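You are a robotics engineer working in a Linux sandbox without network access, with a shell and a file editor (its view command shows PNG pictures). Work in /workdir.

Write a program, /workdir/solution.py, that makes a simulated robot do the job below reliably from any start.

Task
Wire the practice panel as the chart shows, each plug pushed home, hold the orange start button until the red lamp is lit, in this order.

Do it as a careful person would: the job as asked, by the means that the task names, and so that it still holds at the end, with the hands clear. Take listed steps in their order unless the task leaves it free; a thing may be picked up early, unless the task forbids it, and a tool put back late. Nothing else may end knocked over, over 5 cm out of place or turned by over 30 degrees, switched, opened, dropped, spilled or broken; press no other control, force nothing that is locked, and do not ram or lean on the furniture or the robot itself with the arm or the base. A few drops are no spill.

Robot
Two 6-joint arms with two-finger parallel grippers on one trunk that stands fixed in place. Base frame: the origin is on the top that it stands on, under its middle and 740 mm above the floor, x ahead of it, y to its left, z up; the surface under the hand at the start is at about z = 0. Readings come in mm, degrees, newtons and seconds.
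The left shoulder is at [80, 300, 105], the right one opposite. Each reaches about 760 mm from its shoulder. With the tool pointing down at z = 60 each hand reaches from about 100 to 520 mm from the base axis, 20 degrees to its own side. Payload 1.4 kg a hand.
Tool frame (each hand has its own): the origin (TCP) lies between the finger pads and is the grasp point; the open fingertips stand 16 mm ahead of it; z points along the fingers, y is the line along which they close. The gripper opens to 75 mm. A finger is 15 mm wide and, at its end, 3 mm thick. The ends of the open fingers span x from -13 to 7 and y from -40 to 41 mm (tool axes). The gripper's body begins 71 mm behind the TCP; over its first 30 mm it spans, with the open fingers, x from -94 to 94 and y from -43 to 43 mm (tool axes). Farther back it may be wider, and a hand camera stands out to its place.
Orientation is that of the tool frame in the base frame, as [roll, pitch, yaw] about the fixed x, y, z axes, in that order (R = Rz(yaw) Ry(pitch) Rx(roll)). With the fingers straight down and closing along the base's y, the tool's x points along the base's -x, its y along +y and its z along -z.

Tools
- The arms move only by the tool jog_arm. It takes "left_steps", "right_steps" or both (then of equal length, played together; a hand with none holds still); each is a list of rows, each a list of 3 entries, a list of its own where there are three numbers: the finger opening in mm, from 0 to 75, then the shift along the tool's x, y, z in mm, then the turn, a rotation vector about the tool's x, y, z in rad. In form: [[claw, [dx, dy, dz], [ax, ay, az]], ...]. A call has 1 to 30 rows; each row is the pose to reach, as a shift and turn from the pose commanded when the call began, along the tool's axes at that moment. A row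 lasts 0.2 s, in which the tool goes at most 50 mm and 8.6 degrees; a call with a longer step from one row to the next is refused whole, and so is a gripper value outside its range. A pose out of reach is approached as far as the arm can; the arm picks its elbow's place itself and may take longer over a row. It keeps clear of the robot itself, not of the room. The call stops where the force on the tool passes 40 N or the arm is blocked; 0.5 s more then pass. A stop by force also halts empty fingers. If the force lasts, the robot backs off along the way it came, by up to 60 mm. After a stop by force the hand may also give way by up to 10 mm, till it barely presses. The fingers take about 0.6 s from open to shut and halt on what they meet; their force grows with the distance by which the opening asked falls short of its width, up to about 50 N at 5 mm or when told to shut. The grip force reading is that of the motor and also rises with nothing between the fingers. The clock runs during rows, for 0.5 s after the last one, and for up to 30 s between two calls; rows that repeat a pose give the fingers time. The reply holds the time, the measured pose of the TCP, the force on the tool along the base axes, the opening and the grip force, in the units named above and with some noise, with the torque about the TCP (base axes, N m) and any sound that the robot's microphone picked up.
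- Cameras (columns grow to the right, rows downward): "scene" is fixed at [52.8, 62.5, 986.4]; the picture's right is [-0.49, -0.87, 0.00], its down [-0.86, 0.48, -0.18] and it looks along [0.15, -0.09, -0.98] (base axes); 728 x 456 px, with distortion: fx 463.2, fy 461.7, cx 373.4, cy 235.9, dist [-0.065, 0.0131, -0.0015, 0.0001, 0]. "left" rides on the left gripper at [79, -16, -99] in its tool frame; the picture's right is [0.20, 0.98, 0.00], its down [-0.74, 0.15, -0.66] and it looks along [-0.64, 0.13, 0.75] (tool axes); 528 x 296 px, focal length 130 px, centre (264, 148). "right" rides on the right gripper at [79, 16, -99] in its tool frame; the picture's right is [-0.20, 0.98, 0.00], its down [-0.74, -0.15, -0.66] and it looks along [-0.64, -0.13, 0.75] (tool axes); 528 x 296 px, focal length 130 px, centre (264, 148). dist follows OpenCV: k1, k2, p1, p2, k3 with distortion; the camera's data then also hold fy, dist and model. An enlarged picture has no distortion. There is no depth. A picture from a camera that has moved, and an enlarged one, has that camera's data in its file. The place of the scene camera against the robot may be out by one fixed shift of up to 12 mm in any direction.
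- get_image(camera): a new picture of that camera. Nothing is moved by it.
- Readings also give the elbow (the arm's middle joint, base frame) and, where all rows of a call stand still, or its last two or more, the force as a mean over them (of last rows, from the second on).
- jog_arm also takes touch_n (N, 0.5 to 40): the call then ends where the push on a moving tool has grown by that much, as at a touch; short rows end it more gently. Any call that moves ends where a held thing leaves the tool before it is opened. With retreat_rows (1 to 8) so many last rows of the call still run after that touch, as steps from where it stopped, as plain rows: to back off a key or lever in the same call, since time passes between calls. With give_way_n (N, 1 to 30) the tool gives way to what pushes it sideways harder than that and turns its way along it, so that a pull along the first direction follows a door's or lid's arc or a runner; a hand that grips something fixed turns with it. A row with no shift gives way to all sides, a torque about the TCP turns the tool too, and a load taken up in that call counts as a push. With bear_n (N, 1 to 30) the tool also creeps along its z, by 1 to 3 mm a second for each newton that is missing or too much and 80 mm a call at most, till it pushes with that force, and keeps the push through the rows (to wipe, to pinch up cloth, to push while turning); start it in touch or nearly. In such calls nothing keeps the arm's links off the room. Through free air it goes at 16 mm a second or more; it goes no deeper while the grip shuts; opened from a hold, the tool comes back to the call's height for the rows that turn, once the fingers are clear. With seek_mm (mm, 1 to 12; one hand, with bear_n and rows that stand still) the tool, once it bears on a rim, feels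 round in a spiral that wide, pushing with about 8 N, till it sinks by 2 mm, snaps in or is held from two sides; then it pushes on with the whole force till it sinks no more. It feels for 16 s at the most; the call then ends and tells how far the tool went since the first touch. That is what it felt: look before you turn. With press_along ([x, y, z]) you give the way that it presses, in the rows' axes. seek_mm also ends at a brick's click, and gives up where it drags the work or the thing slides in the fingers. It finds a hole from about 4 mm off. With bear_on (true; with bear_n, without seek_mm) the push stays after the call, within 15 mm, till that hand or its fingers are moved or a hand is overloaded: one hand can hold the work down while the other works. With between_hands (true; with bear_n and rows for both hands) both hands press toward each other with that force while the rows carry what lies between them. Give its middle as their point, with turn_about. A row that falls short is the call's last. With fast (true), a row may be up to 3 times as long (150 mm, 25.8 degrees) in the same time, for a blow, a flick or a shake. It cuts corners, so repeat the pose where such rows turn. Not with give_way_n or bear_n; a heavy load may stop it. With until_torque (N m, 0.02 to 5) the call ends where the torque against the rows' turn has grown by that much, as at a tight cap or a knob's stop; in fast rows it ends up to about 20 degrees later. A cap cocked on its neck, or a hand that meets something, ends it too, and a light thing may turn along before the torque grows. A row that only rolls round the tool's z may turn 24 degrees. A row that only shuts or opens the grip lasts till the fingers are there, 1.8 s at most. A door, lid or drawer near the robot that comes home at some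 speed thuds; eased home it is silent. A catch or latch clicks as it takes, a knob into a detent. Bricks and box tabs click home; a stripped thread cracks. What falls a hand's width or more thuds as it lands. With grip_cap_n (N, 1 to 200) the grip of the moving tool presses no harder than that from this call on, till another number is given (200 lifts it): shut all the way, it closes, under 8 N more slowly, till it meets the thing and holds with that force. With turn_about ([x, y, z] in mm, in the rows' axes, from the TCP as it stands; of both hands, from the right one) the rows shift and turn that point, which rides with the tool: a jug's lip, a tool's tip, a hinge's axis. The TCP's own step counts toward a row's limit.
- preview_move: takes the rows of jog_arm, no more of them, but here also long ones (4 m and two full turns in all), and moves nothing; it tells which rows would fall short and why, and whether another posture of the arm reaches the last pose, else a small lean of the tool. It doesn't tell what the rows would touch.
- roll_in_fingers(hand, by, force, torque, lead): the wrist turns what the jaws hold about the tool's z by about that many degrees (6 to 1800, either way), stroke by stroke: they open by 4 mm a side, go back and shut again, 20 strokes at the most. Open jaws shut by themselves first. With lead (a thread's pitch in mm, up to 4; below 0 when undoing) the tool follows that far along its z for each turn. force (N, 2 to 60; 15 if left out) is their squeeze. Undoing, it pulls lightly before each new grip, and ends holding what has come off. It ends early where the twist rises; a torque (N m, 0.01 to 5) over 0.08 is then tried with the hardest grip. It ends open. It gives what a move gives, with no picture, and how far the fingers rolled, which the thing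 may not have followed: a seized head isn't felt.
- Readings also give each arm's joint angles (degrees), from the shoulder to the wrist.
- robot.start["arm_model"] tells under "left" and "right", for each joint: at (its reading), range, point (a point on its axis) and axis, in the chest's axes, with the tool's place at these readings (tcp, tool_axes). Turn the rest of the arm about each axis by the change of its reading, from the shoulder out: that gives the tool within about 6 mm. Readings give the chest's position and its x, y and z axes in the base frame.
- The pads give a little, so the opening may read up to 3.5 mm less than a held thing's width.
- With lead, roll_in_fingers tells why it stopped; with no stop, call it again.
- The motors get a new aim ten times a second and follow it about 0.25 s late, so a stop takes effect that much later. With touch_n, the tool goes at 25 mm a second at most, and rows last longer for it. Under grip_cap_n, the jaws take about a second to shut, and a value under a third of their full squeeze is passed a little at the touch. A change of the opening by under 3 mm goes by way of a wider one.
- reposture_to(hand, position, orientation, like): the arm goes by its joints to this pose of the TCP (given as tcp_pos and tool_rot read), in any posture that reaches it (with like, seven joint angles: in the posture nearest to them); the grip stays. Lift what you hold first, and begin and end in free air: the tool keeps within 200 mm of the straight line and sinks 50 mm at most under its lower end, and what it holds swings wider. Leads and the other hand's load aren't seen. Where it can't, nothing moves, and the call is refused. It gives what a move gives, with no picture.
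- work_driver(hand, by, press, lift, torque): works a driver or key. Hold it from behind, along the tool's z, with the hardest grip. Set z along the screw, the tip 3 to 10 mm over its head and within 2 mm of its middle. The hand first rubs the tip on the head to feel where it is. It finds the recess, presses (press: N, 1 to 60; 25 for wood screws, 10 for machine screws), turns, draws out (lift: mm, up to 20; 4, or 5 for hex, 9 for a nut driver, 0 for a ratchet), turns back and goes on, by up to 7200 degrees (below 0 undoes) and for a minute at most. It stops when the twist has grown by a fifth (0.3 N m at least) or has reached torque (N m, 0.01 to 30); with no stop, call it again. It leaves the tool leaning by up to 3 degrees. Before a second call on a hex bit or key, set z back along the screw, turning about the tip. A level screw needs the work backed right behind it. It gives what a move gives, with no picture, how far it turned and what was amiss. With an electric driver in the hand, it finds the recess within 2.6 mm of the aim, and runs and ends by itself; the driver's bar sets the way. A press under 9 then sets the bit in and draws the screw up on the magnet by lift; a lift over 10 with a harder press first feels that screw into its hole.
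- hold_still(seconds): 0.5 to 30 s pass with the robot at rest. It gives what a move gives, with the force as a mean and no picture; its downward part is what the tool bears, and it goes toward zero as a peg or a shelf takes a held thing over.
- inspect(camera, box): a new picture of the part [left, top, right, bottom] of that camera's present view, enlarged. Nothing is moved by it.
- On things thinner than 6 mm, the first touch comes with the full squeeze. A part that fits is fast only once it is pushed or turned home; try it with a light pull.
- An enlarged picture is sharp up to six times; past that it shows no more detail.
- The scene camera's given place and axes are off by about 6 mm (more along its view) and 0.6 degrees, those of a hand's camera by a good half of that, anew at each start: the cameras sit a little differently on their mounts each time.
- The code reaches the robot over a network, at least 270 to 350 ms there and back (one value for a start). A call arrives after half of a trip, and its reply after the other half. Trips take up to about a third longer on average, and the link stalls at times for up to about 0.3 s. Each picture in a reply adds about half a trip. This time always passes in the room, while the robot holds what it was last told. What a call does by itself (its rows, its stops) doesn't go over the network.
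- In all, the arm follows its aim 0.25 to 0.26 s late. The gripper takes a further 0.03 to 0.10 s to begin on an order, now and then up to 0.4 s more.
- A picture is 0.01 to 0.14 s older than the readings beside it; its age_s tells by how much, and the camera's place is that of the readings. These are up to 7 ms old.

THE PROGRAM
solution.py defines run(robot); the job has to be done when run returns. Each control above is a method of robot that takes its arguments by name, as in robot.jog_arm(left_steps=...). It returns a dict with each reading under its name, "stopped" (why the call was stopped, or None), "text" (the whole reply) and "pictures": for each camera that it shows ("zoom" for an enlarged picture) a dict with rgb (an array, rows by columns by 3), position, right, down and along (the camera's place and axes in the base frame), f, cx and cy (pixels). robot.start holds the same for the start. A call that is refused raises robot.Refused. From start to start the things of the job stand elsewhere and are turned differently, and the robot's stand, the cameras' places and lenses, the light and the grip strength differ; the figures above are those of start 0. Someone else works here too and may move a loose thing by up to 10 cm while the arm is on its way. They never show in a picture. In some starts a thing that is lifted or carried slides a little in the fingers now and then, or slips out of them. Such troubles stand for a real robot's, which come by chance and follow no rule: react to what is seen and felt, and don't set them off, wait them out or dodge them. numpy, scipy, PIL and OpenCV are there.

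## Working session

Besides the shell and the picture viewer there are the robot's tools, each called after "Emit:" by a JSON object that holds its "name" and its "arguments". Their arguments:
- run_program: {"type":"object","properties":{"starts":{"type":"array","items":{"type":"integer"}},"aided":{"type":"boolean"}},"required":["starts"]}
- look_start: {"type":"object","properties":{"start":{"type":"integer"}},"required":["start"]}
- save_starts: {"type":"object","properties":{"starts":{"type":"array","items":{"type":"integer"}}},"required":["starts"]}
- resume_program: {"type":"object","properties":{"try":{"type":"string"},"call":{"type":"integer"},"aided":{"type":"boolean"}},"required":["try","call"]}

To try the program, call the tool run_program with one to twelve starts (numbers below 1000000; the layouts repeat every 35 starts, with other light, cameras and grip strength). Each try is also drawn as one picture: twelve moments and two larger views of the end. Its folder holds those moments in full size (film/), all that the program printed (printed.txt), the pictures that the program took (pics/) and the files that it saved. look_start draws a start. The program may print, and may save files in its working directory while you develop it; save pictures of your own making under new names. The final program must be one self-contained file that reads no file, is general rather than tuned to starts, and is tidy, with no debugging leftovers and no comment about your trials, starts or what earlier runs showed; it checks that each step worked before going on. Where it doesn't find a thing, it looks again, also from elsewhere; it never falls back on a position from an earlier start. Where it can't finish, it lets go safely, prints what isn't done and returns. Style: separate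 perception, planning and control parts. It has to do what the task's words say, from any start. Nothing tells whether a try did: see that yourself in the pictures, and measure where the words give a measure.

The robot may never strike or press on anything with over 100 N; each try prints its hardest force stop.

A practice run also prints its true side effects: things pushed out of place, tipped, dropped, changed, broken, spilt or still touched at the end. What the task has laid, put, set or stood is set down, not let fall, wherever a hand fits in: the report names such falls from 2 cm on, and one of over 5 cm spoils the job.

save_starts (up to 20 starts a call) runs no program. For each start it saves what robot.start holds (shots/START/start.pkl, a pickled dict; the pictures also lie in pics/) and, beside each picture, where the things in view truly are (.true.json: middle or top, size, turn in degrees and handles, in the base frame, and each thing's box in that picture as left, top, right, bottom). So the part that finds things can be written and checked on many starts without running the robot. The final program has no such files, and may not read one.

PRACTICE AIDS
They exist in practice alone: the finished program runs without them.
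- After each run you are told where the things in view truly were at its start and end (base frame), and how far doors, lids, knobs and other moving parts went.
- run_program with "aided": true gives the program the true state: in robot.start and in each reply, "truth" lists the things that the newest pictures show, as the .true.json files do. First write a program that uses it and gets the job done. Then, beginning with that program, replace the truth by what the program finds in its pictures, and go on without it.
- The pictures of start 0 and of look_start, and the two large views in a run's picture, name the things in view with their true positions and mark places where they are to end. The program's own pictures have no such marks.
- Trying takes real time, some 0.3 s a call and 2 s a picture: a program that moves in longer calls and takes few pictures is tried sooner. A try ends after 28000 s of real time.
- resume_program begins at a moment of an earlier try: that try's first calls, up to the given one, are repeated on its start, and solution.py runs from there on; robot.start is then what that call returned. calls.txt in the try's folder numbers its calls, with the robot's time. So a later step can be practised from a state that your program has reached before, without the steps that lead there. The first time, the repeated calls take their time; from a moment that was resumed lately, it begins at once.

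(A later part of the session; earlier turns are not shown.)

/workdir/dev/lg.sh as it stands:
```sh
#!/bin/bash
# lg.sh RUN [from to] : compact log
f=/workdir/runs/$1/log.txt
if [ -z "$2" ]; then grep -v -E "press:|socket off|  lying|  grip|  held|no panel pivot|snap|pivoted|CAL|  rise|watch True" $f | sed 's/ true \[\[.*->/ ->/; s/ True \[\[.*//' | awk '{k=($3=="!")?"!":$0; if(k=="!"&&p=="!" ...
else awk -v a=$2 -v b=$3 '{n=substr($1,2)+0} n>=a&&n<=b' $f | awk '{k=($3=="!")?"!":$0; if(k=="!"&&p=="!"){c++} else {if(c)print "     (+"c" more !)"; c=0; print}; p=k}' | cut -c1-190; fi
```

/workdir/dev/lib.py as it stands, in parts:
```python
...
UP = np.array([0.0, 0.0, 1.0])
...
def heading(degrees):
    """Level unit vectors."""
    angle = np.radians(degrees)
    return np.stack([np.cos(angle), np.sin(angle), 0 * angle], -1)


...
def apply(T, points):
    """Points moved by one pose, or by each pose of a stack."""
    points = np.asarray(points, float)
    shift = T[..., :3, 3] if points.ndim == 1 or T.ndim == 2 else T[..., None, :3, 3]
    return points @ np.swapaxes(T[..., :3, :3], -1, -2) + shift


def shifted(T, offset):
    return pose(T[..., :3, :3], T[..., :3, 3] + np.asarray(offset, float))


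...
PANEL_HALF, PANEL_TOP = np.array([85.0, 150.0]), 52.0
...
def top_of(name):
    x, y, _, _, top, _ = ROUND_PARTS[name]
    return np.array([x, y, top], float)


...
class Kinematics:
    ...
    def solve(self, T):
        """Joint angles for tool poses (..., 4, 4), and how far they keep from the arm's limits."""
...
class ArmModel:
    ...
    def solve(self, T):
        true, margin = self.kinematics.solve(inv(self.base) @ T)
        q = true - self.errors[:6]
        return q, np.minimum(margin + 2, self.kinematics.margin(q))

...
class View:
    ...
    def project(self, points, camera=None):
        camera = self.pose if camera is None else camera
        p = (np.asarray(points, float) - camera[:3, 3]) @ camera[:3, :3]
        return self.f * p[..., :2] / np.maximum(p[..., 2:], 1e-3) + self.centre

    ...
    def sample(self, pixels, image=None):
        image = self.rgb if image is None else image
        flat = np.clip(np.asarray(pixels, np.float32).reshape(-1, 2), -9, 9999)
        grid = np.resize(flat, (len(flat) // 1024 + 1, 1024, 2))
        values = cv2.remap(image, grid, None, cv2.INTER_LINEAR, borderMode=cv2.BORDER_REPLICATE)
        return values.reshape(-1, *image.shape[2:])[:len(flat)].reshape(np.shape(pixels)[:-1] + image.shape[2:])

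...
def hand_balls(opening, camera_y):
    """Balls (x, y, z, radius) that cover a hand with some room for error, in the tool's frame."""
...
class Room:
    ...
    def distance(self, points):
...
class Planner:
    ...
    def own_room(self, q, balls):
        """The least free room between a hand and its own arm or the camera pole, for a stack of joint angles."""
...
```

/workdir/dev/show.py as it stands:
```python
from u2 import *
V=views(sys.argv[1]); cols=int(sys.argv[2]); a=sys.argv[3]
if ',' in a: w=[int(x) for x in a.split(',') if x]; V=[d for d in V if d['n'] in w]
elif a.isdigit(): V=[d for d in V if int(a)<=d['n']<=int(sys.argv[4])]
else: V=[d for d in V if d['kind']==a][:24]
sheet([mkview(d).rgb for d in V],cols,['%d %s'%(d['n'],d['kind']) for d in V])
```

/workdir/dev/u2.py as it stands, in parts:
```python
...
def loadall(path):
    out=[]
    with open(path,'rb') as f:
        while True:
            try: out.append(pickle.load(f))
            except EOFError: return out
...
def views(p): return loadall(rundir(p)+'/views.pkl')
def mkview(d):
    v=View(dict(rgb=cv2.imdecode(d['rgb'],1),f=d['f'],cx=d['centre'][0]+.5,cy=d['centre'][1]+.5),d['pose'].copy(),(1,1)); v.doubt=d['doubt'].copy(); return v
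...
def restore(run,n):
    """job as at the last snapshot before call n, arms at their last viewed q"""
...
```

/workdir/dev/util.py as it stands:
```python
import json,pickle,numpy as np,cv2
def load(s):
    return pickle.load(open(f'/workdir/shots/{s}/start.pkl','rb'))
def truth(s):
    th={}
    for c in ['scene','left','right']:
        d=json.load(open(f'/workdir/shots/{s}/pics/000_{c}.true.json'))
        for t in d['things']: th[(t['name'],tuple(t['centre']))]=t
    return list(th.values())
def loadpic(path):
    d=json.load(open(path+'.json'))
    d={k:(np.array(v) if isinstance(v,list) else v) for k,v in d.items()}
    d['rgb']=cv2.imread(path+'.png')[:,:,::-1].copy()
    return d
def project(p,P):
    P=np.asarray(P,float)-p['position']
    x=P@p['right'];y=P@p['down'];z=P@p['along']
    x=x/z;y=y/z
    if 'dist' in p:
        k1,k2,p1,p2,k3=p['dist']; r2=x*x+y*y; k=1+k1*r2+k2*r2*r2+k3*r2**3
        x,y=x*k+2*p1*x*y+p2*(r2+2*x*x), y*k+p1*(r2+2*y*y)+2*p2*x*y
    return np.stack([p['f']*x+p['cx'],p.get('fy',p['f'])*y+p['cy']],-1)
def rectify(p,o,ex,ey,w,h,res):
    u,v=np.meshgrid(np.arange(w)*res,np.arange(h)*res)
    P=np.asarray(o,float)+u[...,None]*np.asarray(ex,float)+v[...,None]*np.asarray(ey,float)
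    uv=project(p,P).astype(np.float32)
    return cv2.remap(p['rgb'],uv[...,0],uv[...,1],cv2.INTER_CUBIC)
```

```bash
cd /workdir/dev && head -30 x2.py | cut -c1-200; echo ----; head -30 x3.py | cut -c1-200; echo ---; cat mock.py | cut -c1-220; grep -h "socket off" ../runs/02[46]*/log.txt | awk '{for(i=1;i<=NF;i++){if($i=="back")b=$(i+1); if($i=="sunk")s=$(i+1)}; print b,s}' | python -c "
import sys,numpy as np
a=np.array([l.split() for l in sys.stdin if len(l.split())==2],float); print(len(a)); print(np.percentile(a,[0,0.5,2,10,50,90,98,99.5,100],axis=0).T)"
```

```text
import pickle
np.set_printoptions(precision=1,suppress=True,linewidth=200)
def run(robot):
    st=pickle.load(open('/workdir/shots/8/start.pkl','rb'))
    class R: pass
    rig=Rig(robot); rig.start=dict(st)
    arm=Arm(rig,'right',np.eye(4)); rig.readings.update(robot.start)
    def show(r,tag):
        print(tag,'t %.1f'%r['time'],'pos',np.array(r['right_tcp_pos']),'rot',np.array(r['right_tool_rot']),'F',np.array(r['right_contact_force']),'T',np.round(r['right_torque'],2).tolist(),[l[:150] f
    arm.opening=0.
    show(arm.jog([IDENTITY]*3),'start')
    for n in (12,18,24):
        along=arm.tool[:3,:3].T@-UP
        show(arm.jog([IDENTITY]*12,bear_n=n,press_along=along.tolist()),'bear%d'%n)
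        arm.look_at_hand(cube(PINCH+[12,0,10],[36,12,30]))
    show(arm.jog([IDENTITY]*3),'end')
----
import pickle,time
np.set_printoptions(precision=1,suppress=True,linewidth=200)
def run(robot):
    job=Job(robot)
    rp=job.find_robot_pose(); job.room=Room(rp[:3,3]); job.room.chart=shifted(IDENTITY,[900,0,0])
    left,right=(Arm(job.rig,n,rp) for n in SIDES)
    ws=[Worker(job.room,left,right),Worker(job.room,right,left)]
    for w in ws: w.rest()
    w=ws[0]; arm=left
    rng=np.random.default_rng(1); out=[]
    home=pose(tilted(heading(np.float64(-150.)),np.float64(10.)),[160,160,120])
    w.travel(rp@home,27)
    n=0
    while n<500:
        p=np.r_[rng.uniform(-30,200),rng.uniform(-60,260),rng.uniform(17,150)]
        T=pose(tilted(heading(np.float64(rng.uniform(-180,180))),np.float64(rng.uniform(-24,35))),p)
        q,m=arm.kinematics.solve(T)
        if m<3: continue
        room=w.planner.own_room(q[None],hand_balls(27,arm.model.seat[1,3]))[0]
        if not -15<room<70: continue
        n+=1
        q0=arm.q; qs=np.linspace(q0,q,7)[1:]
        ch=inv(arm.kinematics.forward(q0))@arm.kinematics.forward(qs)
        rows=[[27, c[:3, 3].tolist(), np.radians(rotvec(c[:3, :3])).tolist()] for c in ch]
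        try: t=robot.preview_move(left_steps=rows)['text']
        except robot.Refused as e: t='REF '+str(e)
        out.append((qs,T,room,t))
        if n<12: print(p,room,t)
    pickle.dump(out,open('prev.pkl','wb'))
---
from u2 import *
import lib,traceback
WIRING={'red':['+24 V','FUSE 1'],'yellow':['FUSE 2','START 13'],'green':['RUN X1','START 14'],'blue':['RUN X2','0 V']}
class Robot:
    class Refused(Exception): pass
    def __init__(s,n):
        s.start=pickle.load(open('/workdir/shots/%d/start.pkl'%n,'rb')); s.r={k:v for k,v in s.start.items() if k.startswith(('left_','right_'))}; s.calls=0; s.rows=0
        s.plugs={c:true_plugs(n,c) for c in LEAD_COLOURS}; s.snap=False
    def jog_arm(s,left_steps=None,right_steps=None,**k):
        name,rows=('left',left_steps) if left_steps else ('right',right_steps); s.calls+=1; s.rows+=len(rows)+3
        assert 1<=len(rows)<=30
        prev=IDENTITY
        for o,d,a in rows:
            T=pose(from_rotvec(np.degrees(a)),d); c=change_between(prev,T); prev=T
            assert length(c[3:])<=50 and length(c[:3])<=8.6,c
        T0=pose(Rotation.from_euler('xyz',s.r[name+'_tool_rot'],degrees=True).as_matrix(),s.r[name+'_tcp_pos']); T=T0@prev
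        s.r[name+'_tcp_pos']=T[:3,3].tolist(); s.r[name+'_tool_rot']=Rotation.from_matrix(T[:3,:3]).as_euler('xyz',degrees=True).tolist(); s.r[name+'_finger_gap']=11.2 if o==0 else o
        t='heard: snap' if s.snap else ''; s.snap=False
        return dict(s.r,stopped=None,text=t)
    def preview_move(s,**k): return dict(text='every row is in reach')
    def hold_still(s,seconds): return dict(s.r,stopped=None,text='')
    def get_image(s,camera): return dict(text='',pictures={camera:s.start['pictures'][camera]})
    def inspect(s,camera,box): return dict(text='',pictures={'zoom':{k:v for k,v in s.start['pictures'][camera].items() if k!='dist'}})
R=None
def loc(v): v.located=True; return True
lib.locate_on_panel=loc
lib.find_camera_seat=lambda v,g:v.pose
lib.find_lying_plugs=lambda v,c,i,e=None:[Sighting(p,1,1,1) for p in R.plugs[c]]
lib.find_held_plug=lambda v,c,b:Sighting(b,1,1)
lib.find_standing_plug=lambda *a:0.
lib.unlikely_pixels=lambda *a:None
lib.is_lit=lambda *a:True
lib.Arm.FRICTION=np.full(6,1e-6); 
def bear(a,goal,point,force,pace=0.12): return a.move([a.model.solve(goal)[0]],pace,pressing=True)
lib.Arm.bear=bear
lib.ArmModel.learn=lambda s,q,c:s.sightings.append(0)
def study(job): job.wiring=WIRING; print('  study')
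lib.Job.study_chart=study
_grip=Worker.grip
def grip(w,a):
    P=R.plugs[w.colour]
    if P: P.pop(int(np.argmin([length(p[:3,3]-w.arm.tool[:3,3]) for p in P])))
    _grip(w,a); R.log.append('%s%s%.0f'%(w.colour[0].upper(),w.arm.name[0],grip_angle(w.held)))
Worker.grip=grip
_lay=Worker.lay_down
def lay(w,b): h=w.held; _lay(w,b); R.plugs[w.colour].append(frame(b.way,UP,np.r_[(b.tool@h)[:2,3],6])); R.log.append('lay%s'%b.tool[:2,3].round())
Worker.lay_down=lay
_piv=Worker.pivot
def piv(w,t): _piv(w,t); R.log.append('p%.0f@%s'%(grip_angle(w.held),'%d,%d'%tuple(w.arm.tool[:2,3])))
_watch=Worker.watch
def watch(w,s):
    _watch(w,s); e=w.arm.camera[:3,3]-top_of(s); R.log.append('[%s az%.0f %s]'%(s,bearing(w.partner.arm.camera[:3,3]-top_of(s)),'s%.1f d%.0f e%.0f'%(abs(unit(e)@w.partner.arm.tool[:3,1]),length(e),-dip(e)) if w.watching 
Worker.watch=watch
Worker.pivot=piv
_glide=Arm.glide
def glide(a,goal,pace=.4,**o):
    if pace==0.1:
        f=sys._getframe(1); goal=shifted(f.f_locals['end'],-4*f.f_locals['way'])
    return _glide(a,goal,pace,**o)
Arm.glide=glide
_ph=Worker.push_home
def ph(w,s): R.snap=True; return _ph(w,s)
Worker.push_home=ph
if os.environ.get("HOOKS"): os.chdir("/tmp"); exec(open("/workdir/dev/hooks.py").read(),lib.__dict__)
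for n in map(int,sys.argv[1:]):
    R=Robot(n); R.log=[]; t=time.time(); print('start',n)
    try: run(R)
    except Exception: traceback.print_exc()
    print('  ',' '.join(R.log),'| calls',R.calls,'%.0fs sim'%(R.rows*.2),'%.0fs'%(time.time()-t),flush=True)
1127
[[  9.9    16.689  19.5    21.96   24.8    27.3    29.996  32.837  35.   ]
 [-13.4    -8.3    -4.092   2.06    4.9     7.2     9.5    10.348  11.4  ]]
```

```bash
cd /workdir/dev && cat > t25.py <<'E'
from u2 import *
for run in sorted(glob.glob('/workdir/runs/02[346]_start*')):
    try: V=[d for d in loadall(run+'/views.pkl') if d['kind']=='hold_start']
    except Exception as e: continue
    out=[]
    for d in V:
        try: view=mkview(d)
        except Exception: continue
        lens = top_of('RUN') + np.concatenate([radius * heading(np.arange(24) * 15.0) for radius in (3, 6, 9, 11)])
        around = top_of('RUN') * [1, 1, 0] + PANEL_TOP * UP + 21 * heading(np.arange(24) * 15.0)
        g=view.sample(view.project(lens))/np.percentile(view.sample(view.project(around)), 70, axis=0)
        out.append('%d:%.2f/%.2f'%(d['n'],(g.min(1)>0.85).mean(),((g[:,0]>2*g[:,1])&(g[:,0]>0.3)).mean()))
    print(run[-12:],*out)
E
python t25.py; dev=1; ./lg.sh 026_start1 | sed -n '1,200p' | grep -A14 "START 13" | head -40 | cut -c1-200
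```

```text
/023_start11
/023_start15 778:0.02/0.89 781:0.01/0.89 785:0.00/0.92 788:0.04/0.80 791:0.00/0.89 794:0.01/0.83 797:0.00/0.90 800:0.01/0.85 803:0.00/0.90 1162:0.03/0.91 1166:0.03/0.96 1169:0.00/0.76 1172:0.10/0.62 1175:0.00/0.65 1178:0.04/0.61 1181:0.02/0.67 1184:0.07/0.56 1187:0.02/0.59 1297:0.04/0.84 1300:0.01/0.78 1303:0.10/0.59 1306:0.03/0.49 1309:0.05/0.70 1312:0.07/0.66 1315:0.02/0.57 1318:0.06/0.54 1321:0.03/0.69
/023_start34
s/023_start8 1087:0.01/0.95 1091:0.00/0.96 1095:0.02/0.89 1098:0.00/0.86 1101:0.01/0.93 1104:0.03/0.88 1107:0.00/0.97 1110:0.00/0.85 1113:0.00/0.94 1256:0.02/0.88 1260:0.00/0.96 1263:0.00/0.84 1266:1.00/0.00 1269:1.00/0.00 1272:0.99/0.00 1275:1.00/0.00 1278:0.98/0.00 1281:1.00/0.00 1326:0.02/0.82 1330:0.07/0.74 1332:0.08/0.64 1335:0.77/0.10 1338:0.90/0.03 1341:0.88/0.00
s/024_start0 571:0.00/0.96 575:0.01/0.96 577:0.02/0.95 580:1.00/0.00
/024_start11
/024_start15 542:0.00/0.96 546:0.00/0.94 550:0.01/0.92 553:1.00/0.00
s/024_start2 527:0.04/0.92 531:0.03/0.86 534:0.03/0.83 537:1.00/0.00
/024_start23
/024_start30 542:0.00/0.52 545:0.02/0.46 547:0.01/0.64 550:0.77/0.06
/024_start34 854:0.01/0.97 857:0.00/0.94 859:0.00/0.96 862:1.00/0.00
s/024_start8 557:0.01/0.91 560:0.00/0.97 562:0.00/0.94 565:1.00/0.00
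s/026_start1 542:0.03/0.93 544:0.02/0.95 546:0.02/0.94 549:1.00/0.00
/026_start10
/026_start12 563:0.02/0.97 565:0.00/0.97 568:0.00/0.93 571:1.00/0.00
/026_start13 661:0.00/0.91 664:0.00/0.98 666:0.00/0.98 669:1.00/0.00
/026_start22
/026_start23 468:0.03/0.93 470:0.03/0.92 472:0.01/0.90 475:1.00/0.00
s/026_start3 529:0.01/0.92 533:0.02/0.51 537:0.00/0.24 540:0.28/0.00 543:0.28/0.00 546:0.28/0.00 549:0.28/0.00 552:0.28/0.00 555:0.28/0.00 572:0.01/0.96 574:0.01/0.93 578:0.03/0.92 581:1.00/0.00
s/026_start4 763:0.01/0.92 767:0.00/0.96 771:0.00/0.95 774:1.00/0.00
s/026_start5 710:0.01/0.96 714:0.01/0.96 718:0.00/0.95 721:1.00/0.00
s/026_start6 699:0.01/0.91 703:0.02/0.95 705:0.02/0.90 708:1.00/0.00
s/026_start7 581:0.01/0.93 585:0.02/0.94 589:0.01/0.92 592:1.00/0.00
s/026_start9
[268 580s] STEP yellow [[-142, 136, 6, 131, 0]] -> ('left', 'left', 'START 13', [-142, 136], 'cost 39.0 grasp 14.9 open 19 angle 90')
[279 600s]   (raise) the yellow plug is not in the fingers
[284 610s] STEP yellow [] -> None
[284 610s] HANDSEARCH yellow
[292 638s] STEP yellow [[-151, 140, 6, 140, 1]] -> ('left', 'left', 'START 13', [-151, 140], 'cost 49.0 grasp 15.8 open 27 angle 92')
[303 657s]   ! ['stopped in row 1 (left hand): the force on the tool passed its limit at 40 N (the readings']
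[303 657s]   (raise) the yellow plug is not in the fingers
[308 666s] STEP yellow [] -> None
[308 666s] HANDSEARCH yellow
[316 694s] STEP yellow [[-159, 135, 7, 155, -1]] -> ('left', 'left', 'START 13', [-159, 135], 'cost 51.9 grasp 18.3 open 27 angle 91')
[319 699s]   ! ["left hand would fall short: row 28, 29 (row 28: the arm would meet the robot's body; short by 4.0 mm and 0.0 degrees; no clear posture reaches the las"]
[363 786s] INSERTED START 13
[367 799s] STEP red [] -> None
[367 799s] HANDSEARCH red
[369 804s]   no panel search_spot
[370 809s] STEP red [[-127, 346, 5, 146, 2], [-154, 305, 6, 147, 0]] -> ('left', 'left', '+24 V', [-154, 305], 'cost 33.7 grasp 2.6 open 27 angle 66')
[414 896s] INSERTED +24 V
[418 908s] STEP red [] -> None
[418 908s] HANDSEARCH red
[420 914s]   no panel search_spot
[422 917s]   no panel search_spot
[423 921s] STEP red [[-79, 305, 4, 137, 1]] -> ('left', 'left', 'FUSE 1', [-79, 305], 'cost 32.7 grasp 2.5 open 27 angle 65')
[471 1011s] INSERTED FUSE 1
[475 1023s] STEP blue [[-135, -206, 6, -150, 0]] -> ('left', 'left', '0 V', [-135, -206], 'cost 44.2 grasp 7.1 open 27 angle 85')
[527 1126s] INSERTED 0 V
[539 1144s] LOOKED OVER left unseen set()
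```

```bash
cd /workdir && dev/lg.sh 026_start1 268 282; dev/lg.sh 026_start1 292 306; cd dev; python show.py 026_start1 3 269,270,271,272,273,274,294,295,297,298; ls ../runs/026_start1/film
```

```text
[268 580s] STEP yellow [[-142, 136, 6, 131, 0]] true [[-143, 137, 6, 131, 0], [-48, 76, 63, -179, 90]] -> ('left', 'left', 'START 13', [-142, 136], 'cost 39.0 grasp 14.9 open 19 angle 90')
[270 586s]   lying [-143, 138, 7, 131, 0] others 0 true [[-143, 137, 6, 131, 0], [-48, 76, 63, -179, 90]]
[274 591s]   lying [-147, 137, 10, 131, -1] others 0 true [[-143, 137, 6, 131, 0], [-48, 76, 63, -179, 90]]
[277 597s]   press: lead [-0.4 -1.5  4.5] at [-141.6  121.    22.3] F [-1.6 -2.9  8.9] T [0.01, 0.07, 0.0]
[278 599s]   press: lead [0.4 0.2 7.8] at [-142.1  120.2   21.7] F [ 0.3  0.7 13.7] T [-0.12, 0.14, 0.01]
[279 600s]   (raise) the yellow plug is not in the fingers
[292 638s] STEP yellow [[-151, 140, 6, 140, 1]] true [[-151, 140, 6, 140, 0], [-48, 76, 63, -179, 90]] -> ('left', 'left', 'START 13', [-151, 140], 'cost 49.0 grasp 15.8 open 27 angle 92')
[294 643s]   lying [-151, 141, 7, 141, -1] others 0 true [[-151, 140, 6, 140, 0], [-48, 76, 63, -179, 90]]
[297 647s]   lying [-153, 141, 8, 140, 0] others 0 true [[-151, 140, 6, 140, 0], [-48, 76, 63, -179, 90]]
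[301 654s]   press: lead [ 1.1 -3.2  7.4] at [-142.5  126.3   23.6] F [-2.8 -1.9 11.7] T [-0.64, -0.66, -0.16]
[302 656s]   press: lead [ 0.5 -0.6  8.8] at [-142.4  125.4   22.6] F [-3.9  0.1 12.8] T [-0.7, -0.78, -0.17]
[303 657s]   ! ['stopped in row 1 (left hand): the force on the tool passed its limit at 40 N (the readings']
[303 657s]   (raise) the yellow plug is not in the fingers
00_0s.png
01_37s.png
02_84s.png
03_125s.png
04_187s.png
05_268s.png
06_421s.png
07_591s.png
08_771s.png
09_904s.png
10_1059s.png
11_1206s.png
```

View /workdir/dev/v.png

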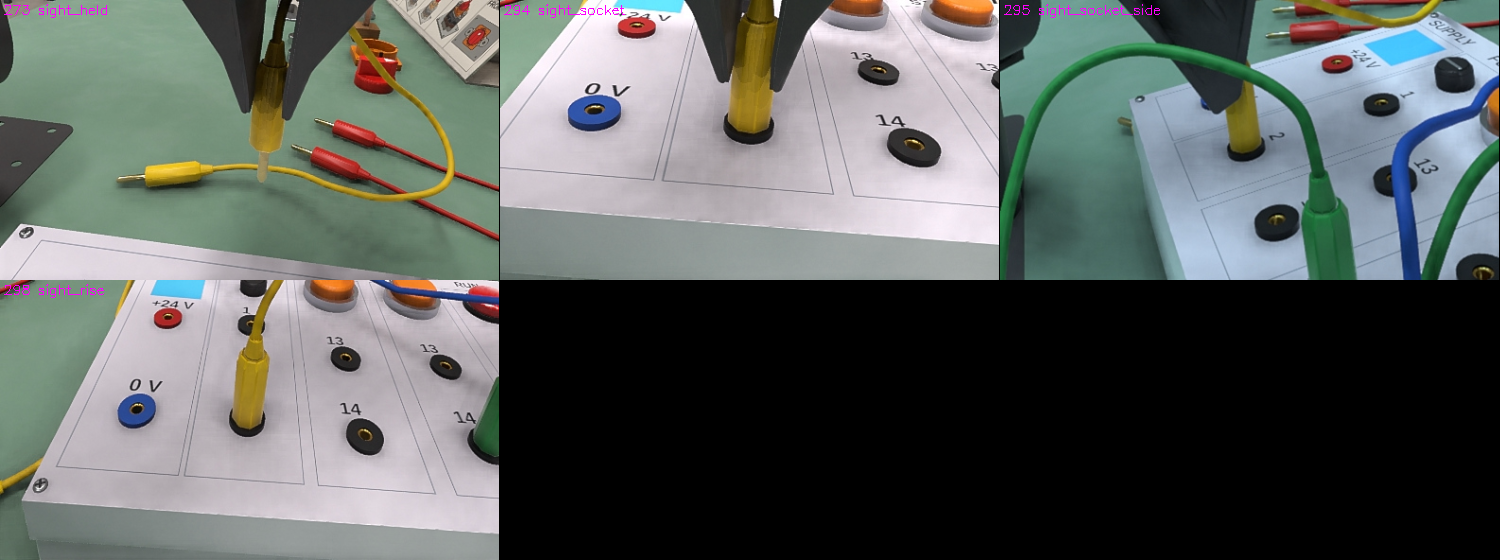

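```bash
cd /workdir/dev && sed -i "s|^def rundir(p): return .*|def rundir(p): return (glob.glob('/workdir/runs/'+p) or sorted(glob.glob('/workdir/runs/%s*'%p)))[-1]|" u2.py && python show.py 026_start1 3 269,270,271,272,273,274,294,295,297,298 && python - <<'E'
from u2 import *
job=restore('026_start1',298); w=job.workers[0]
print('foot',w.arm.model.foot,'errors',w.arm.model.errors)
for q_at in (298,):
    print(w.arm.q, w.arm.tool)
    b=hand_balls(27,w.arm.model.seat[1,3]); T=shifted(w.arm.tool,-18*UP); P=apply(T,b[:,:3])
    d=job.room.distance(P)-b[:,3]
    for i in np.argsort(d)[:8]: print(b[i],P[i],d[i])
    print(w.planner.own_room(w.arm.model.solve(T)[0][None],b))
E
```

```text
foot [-215.3  192.3   -1.3] errors [-0.8  0.   0.2  2.5 -1.4 -0.9  0.4 -0.2  0.1 11.5 18.8 -1.3]
[ 58.2 -27.3 144.9  63.5 108.3  39.2] [[  -0.9    0.3    0.2 -146.9]
 [   0.4    0.9    0.2  124.9]
 [  -0.1    0.3   -1.    38.7]
 [   0.     0.     0.     1. ]]
[  5.  -15.1  14.    2. ] [-153.2  115.9    2.5] 0.5167951814228928
[ -2.  -15.1  14.    2. ] [-146.7  113.4    3.4] 1.419131125220602
[  3.5 -16.3   5.    3.5] [-154.1  112.4   11. ] 7.453389685122309
[ 5.  15.1 14.   2. ] [-143.8  143.4   10.8] 8.83479377435546
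[ -9.  -16.3   5.    3.5] [-142.5  107.9   12.6] 9.064703870475357
[-2.  15.1 14.   2. ] [-137.3  140.9   11.7] 9.737129718153168
[-44.   21.5 -34.   10. ] [-106.8  121.5   64.6] 15.158666961413736
[-82.   0. -77.  18.] [-87.5  79.1 104.6] 15.664968402400646
[9.4]
```

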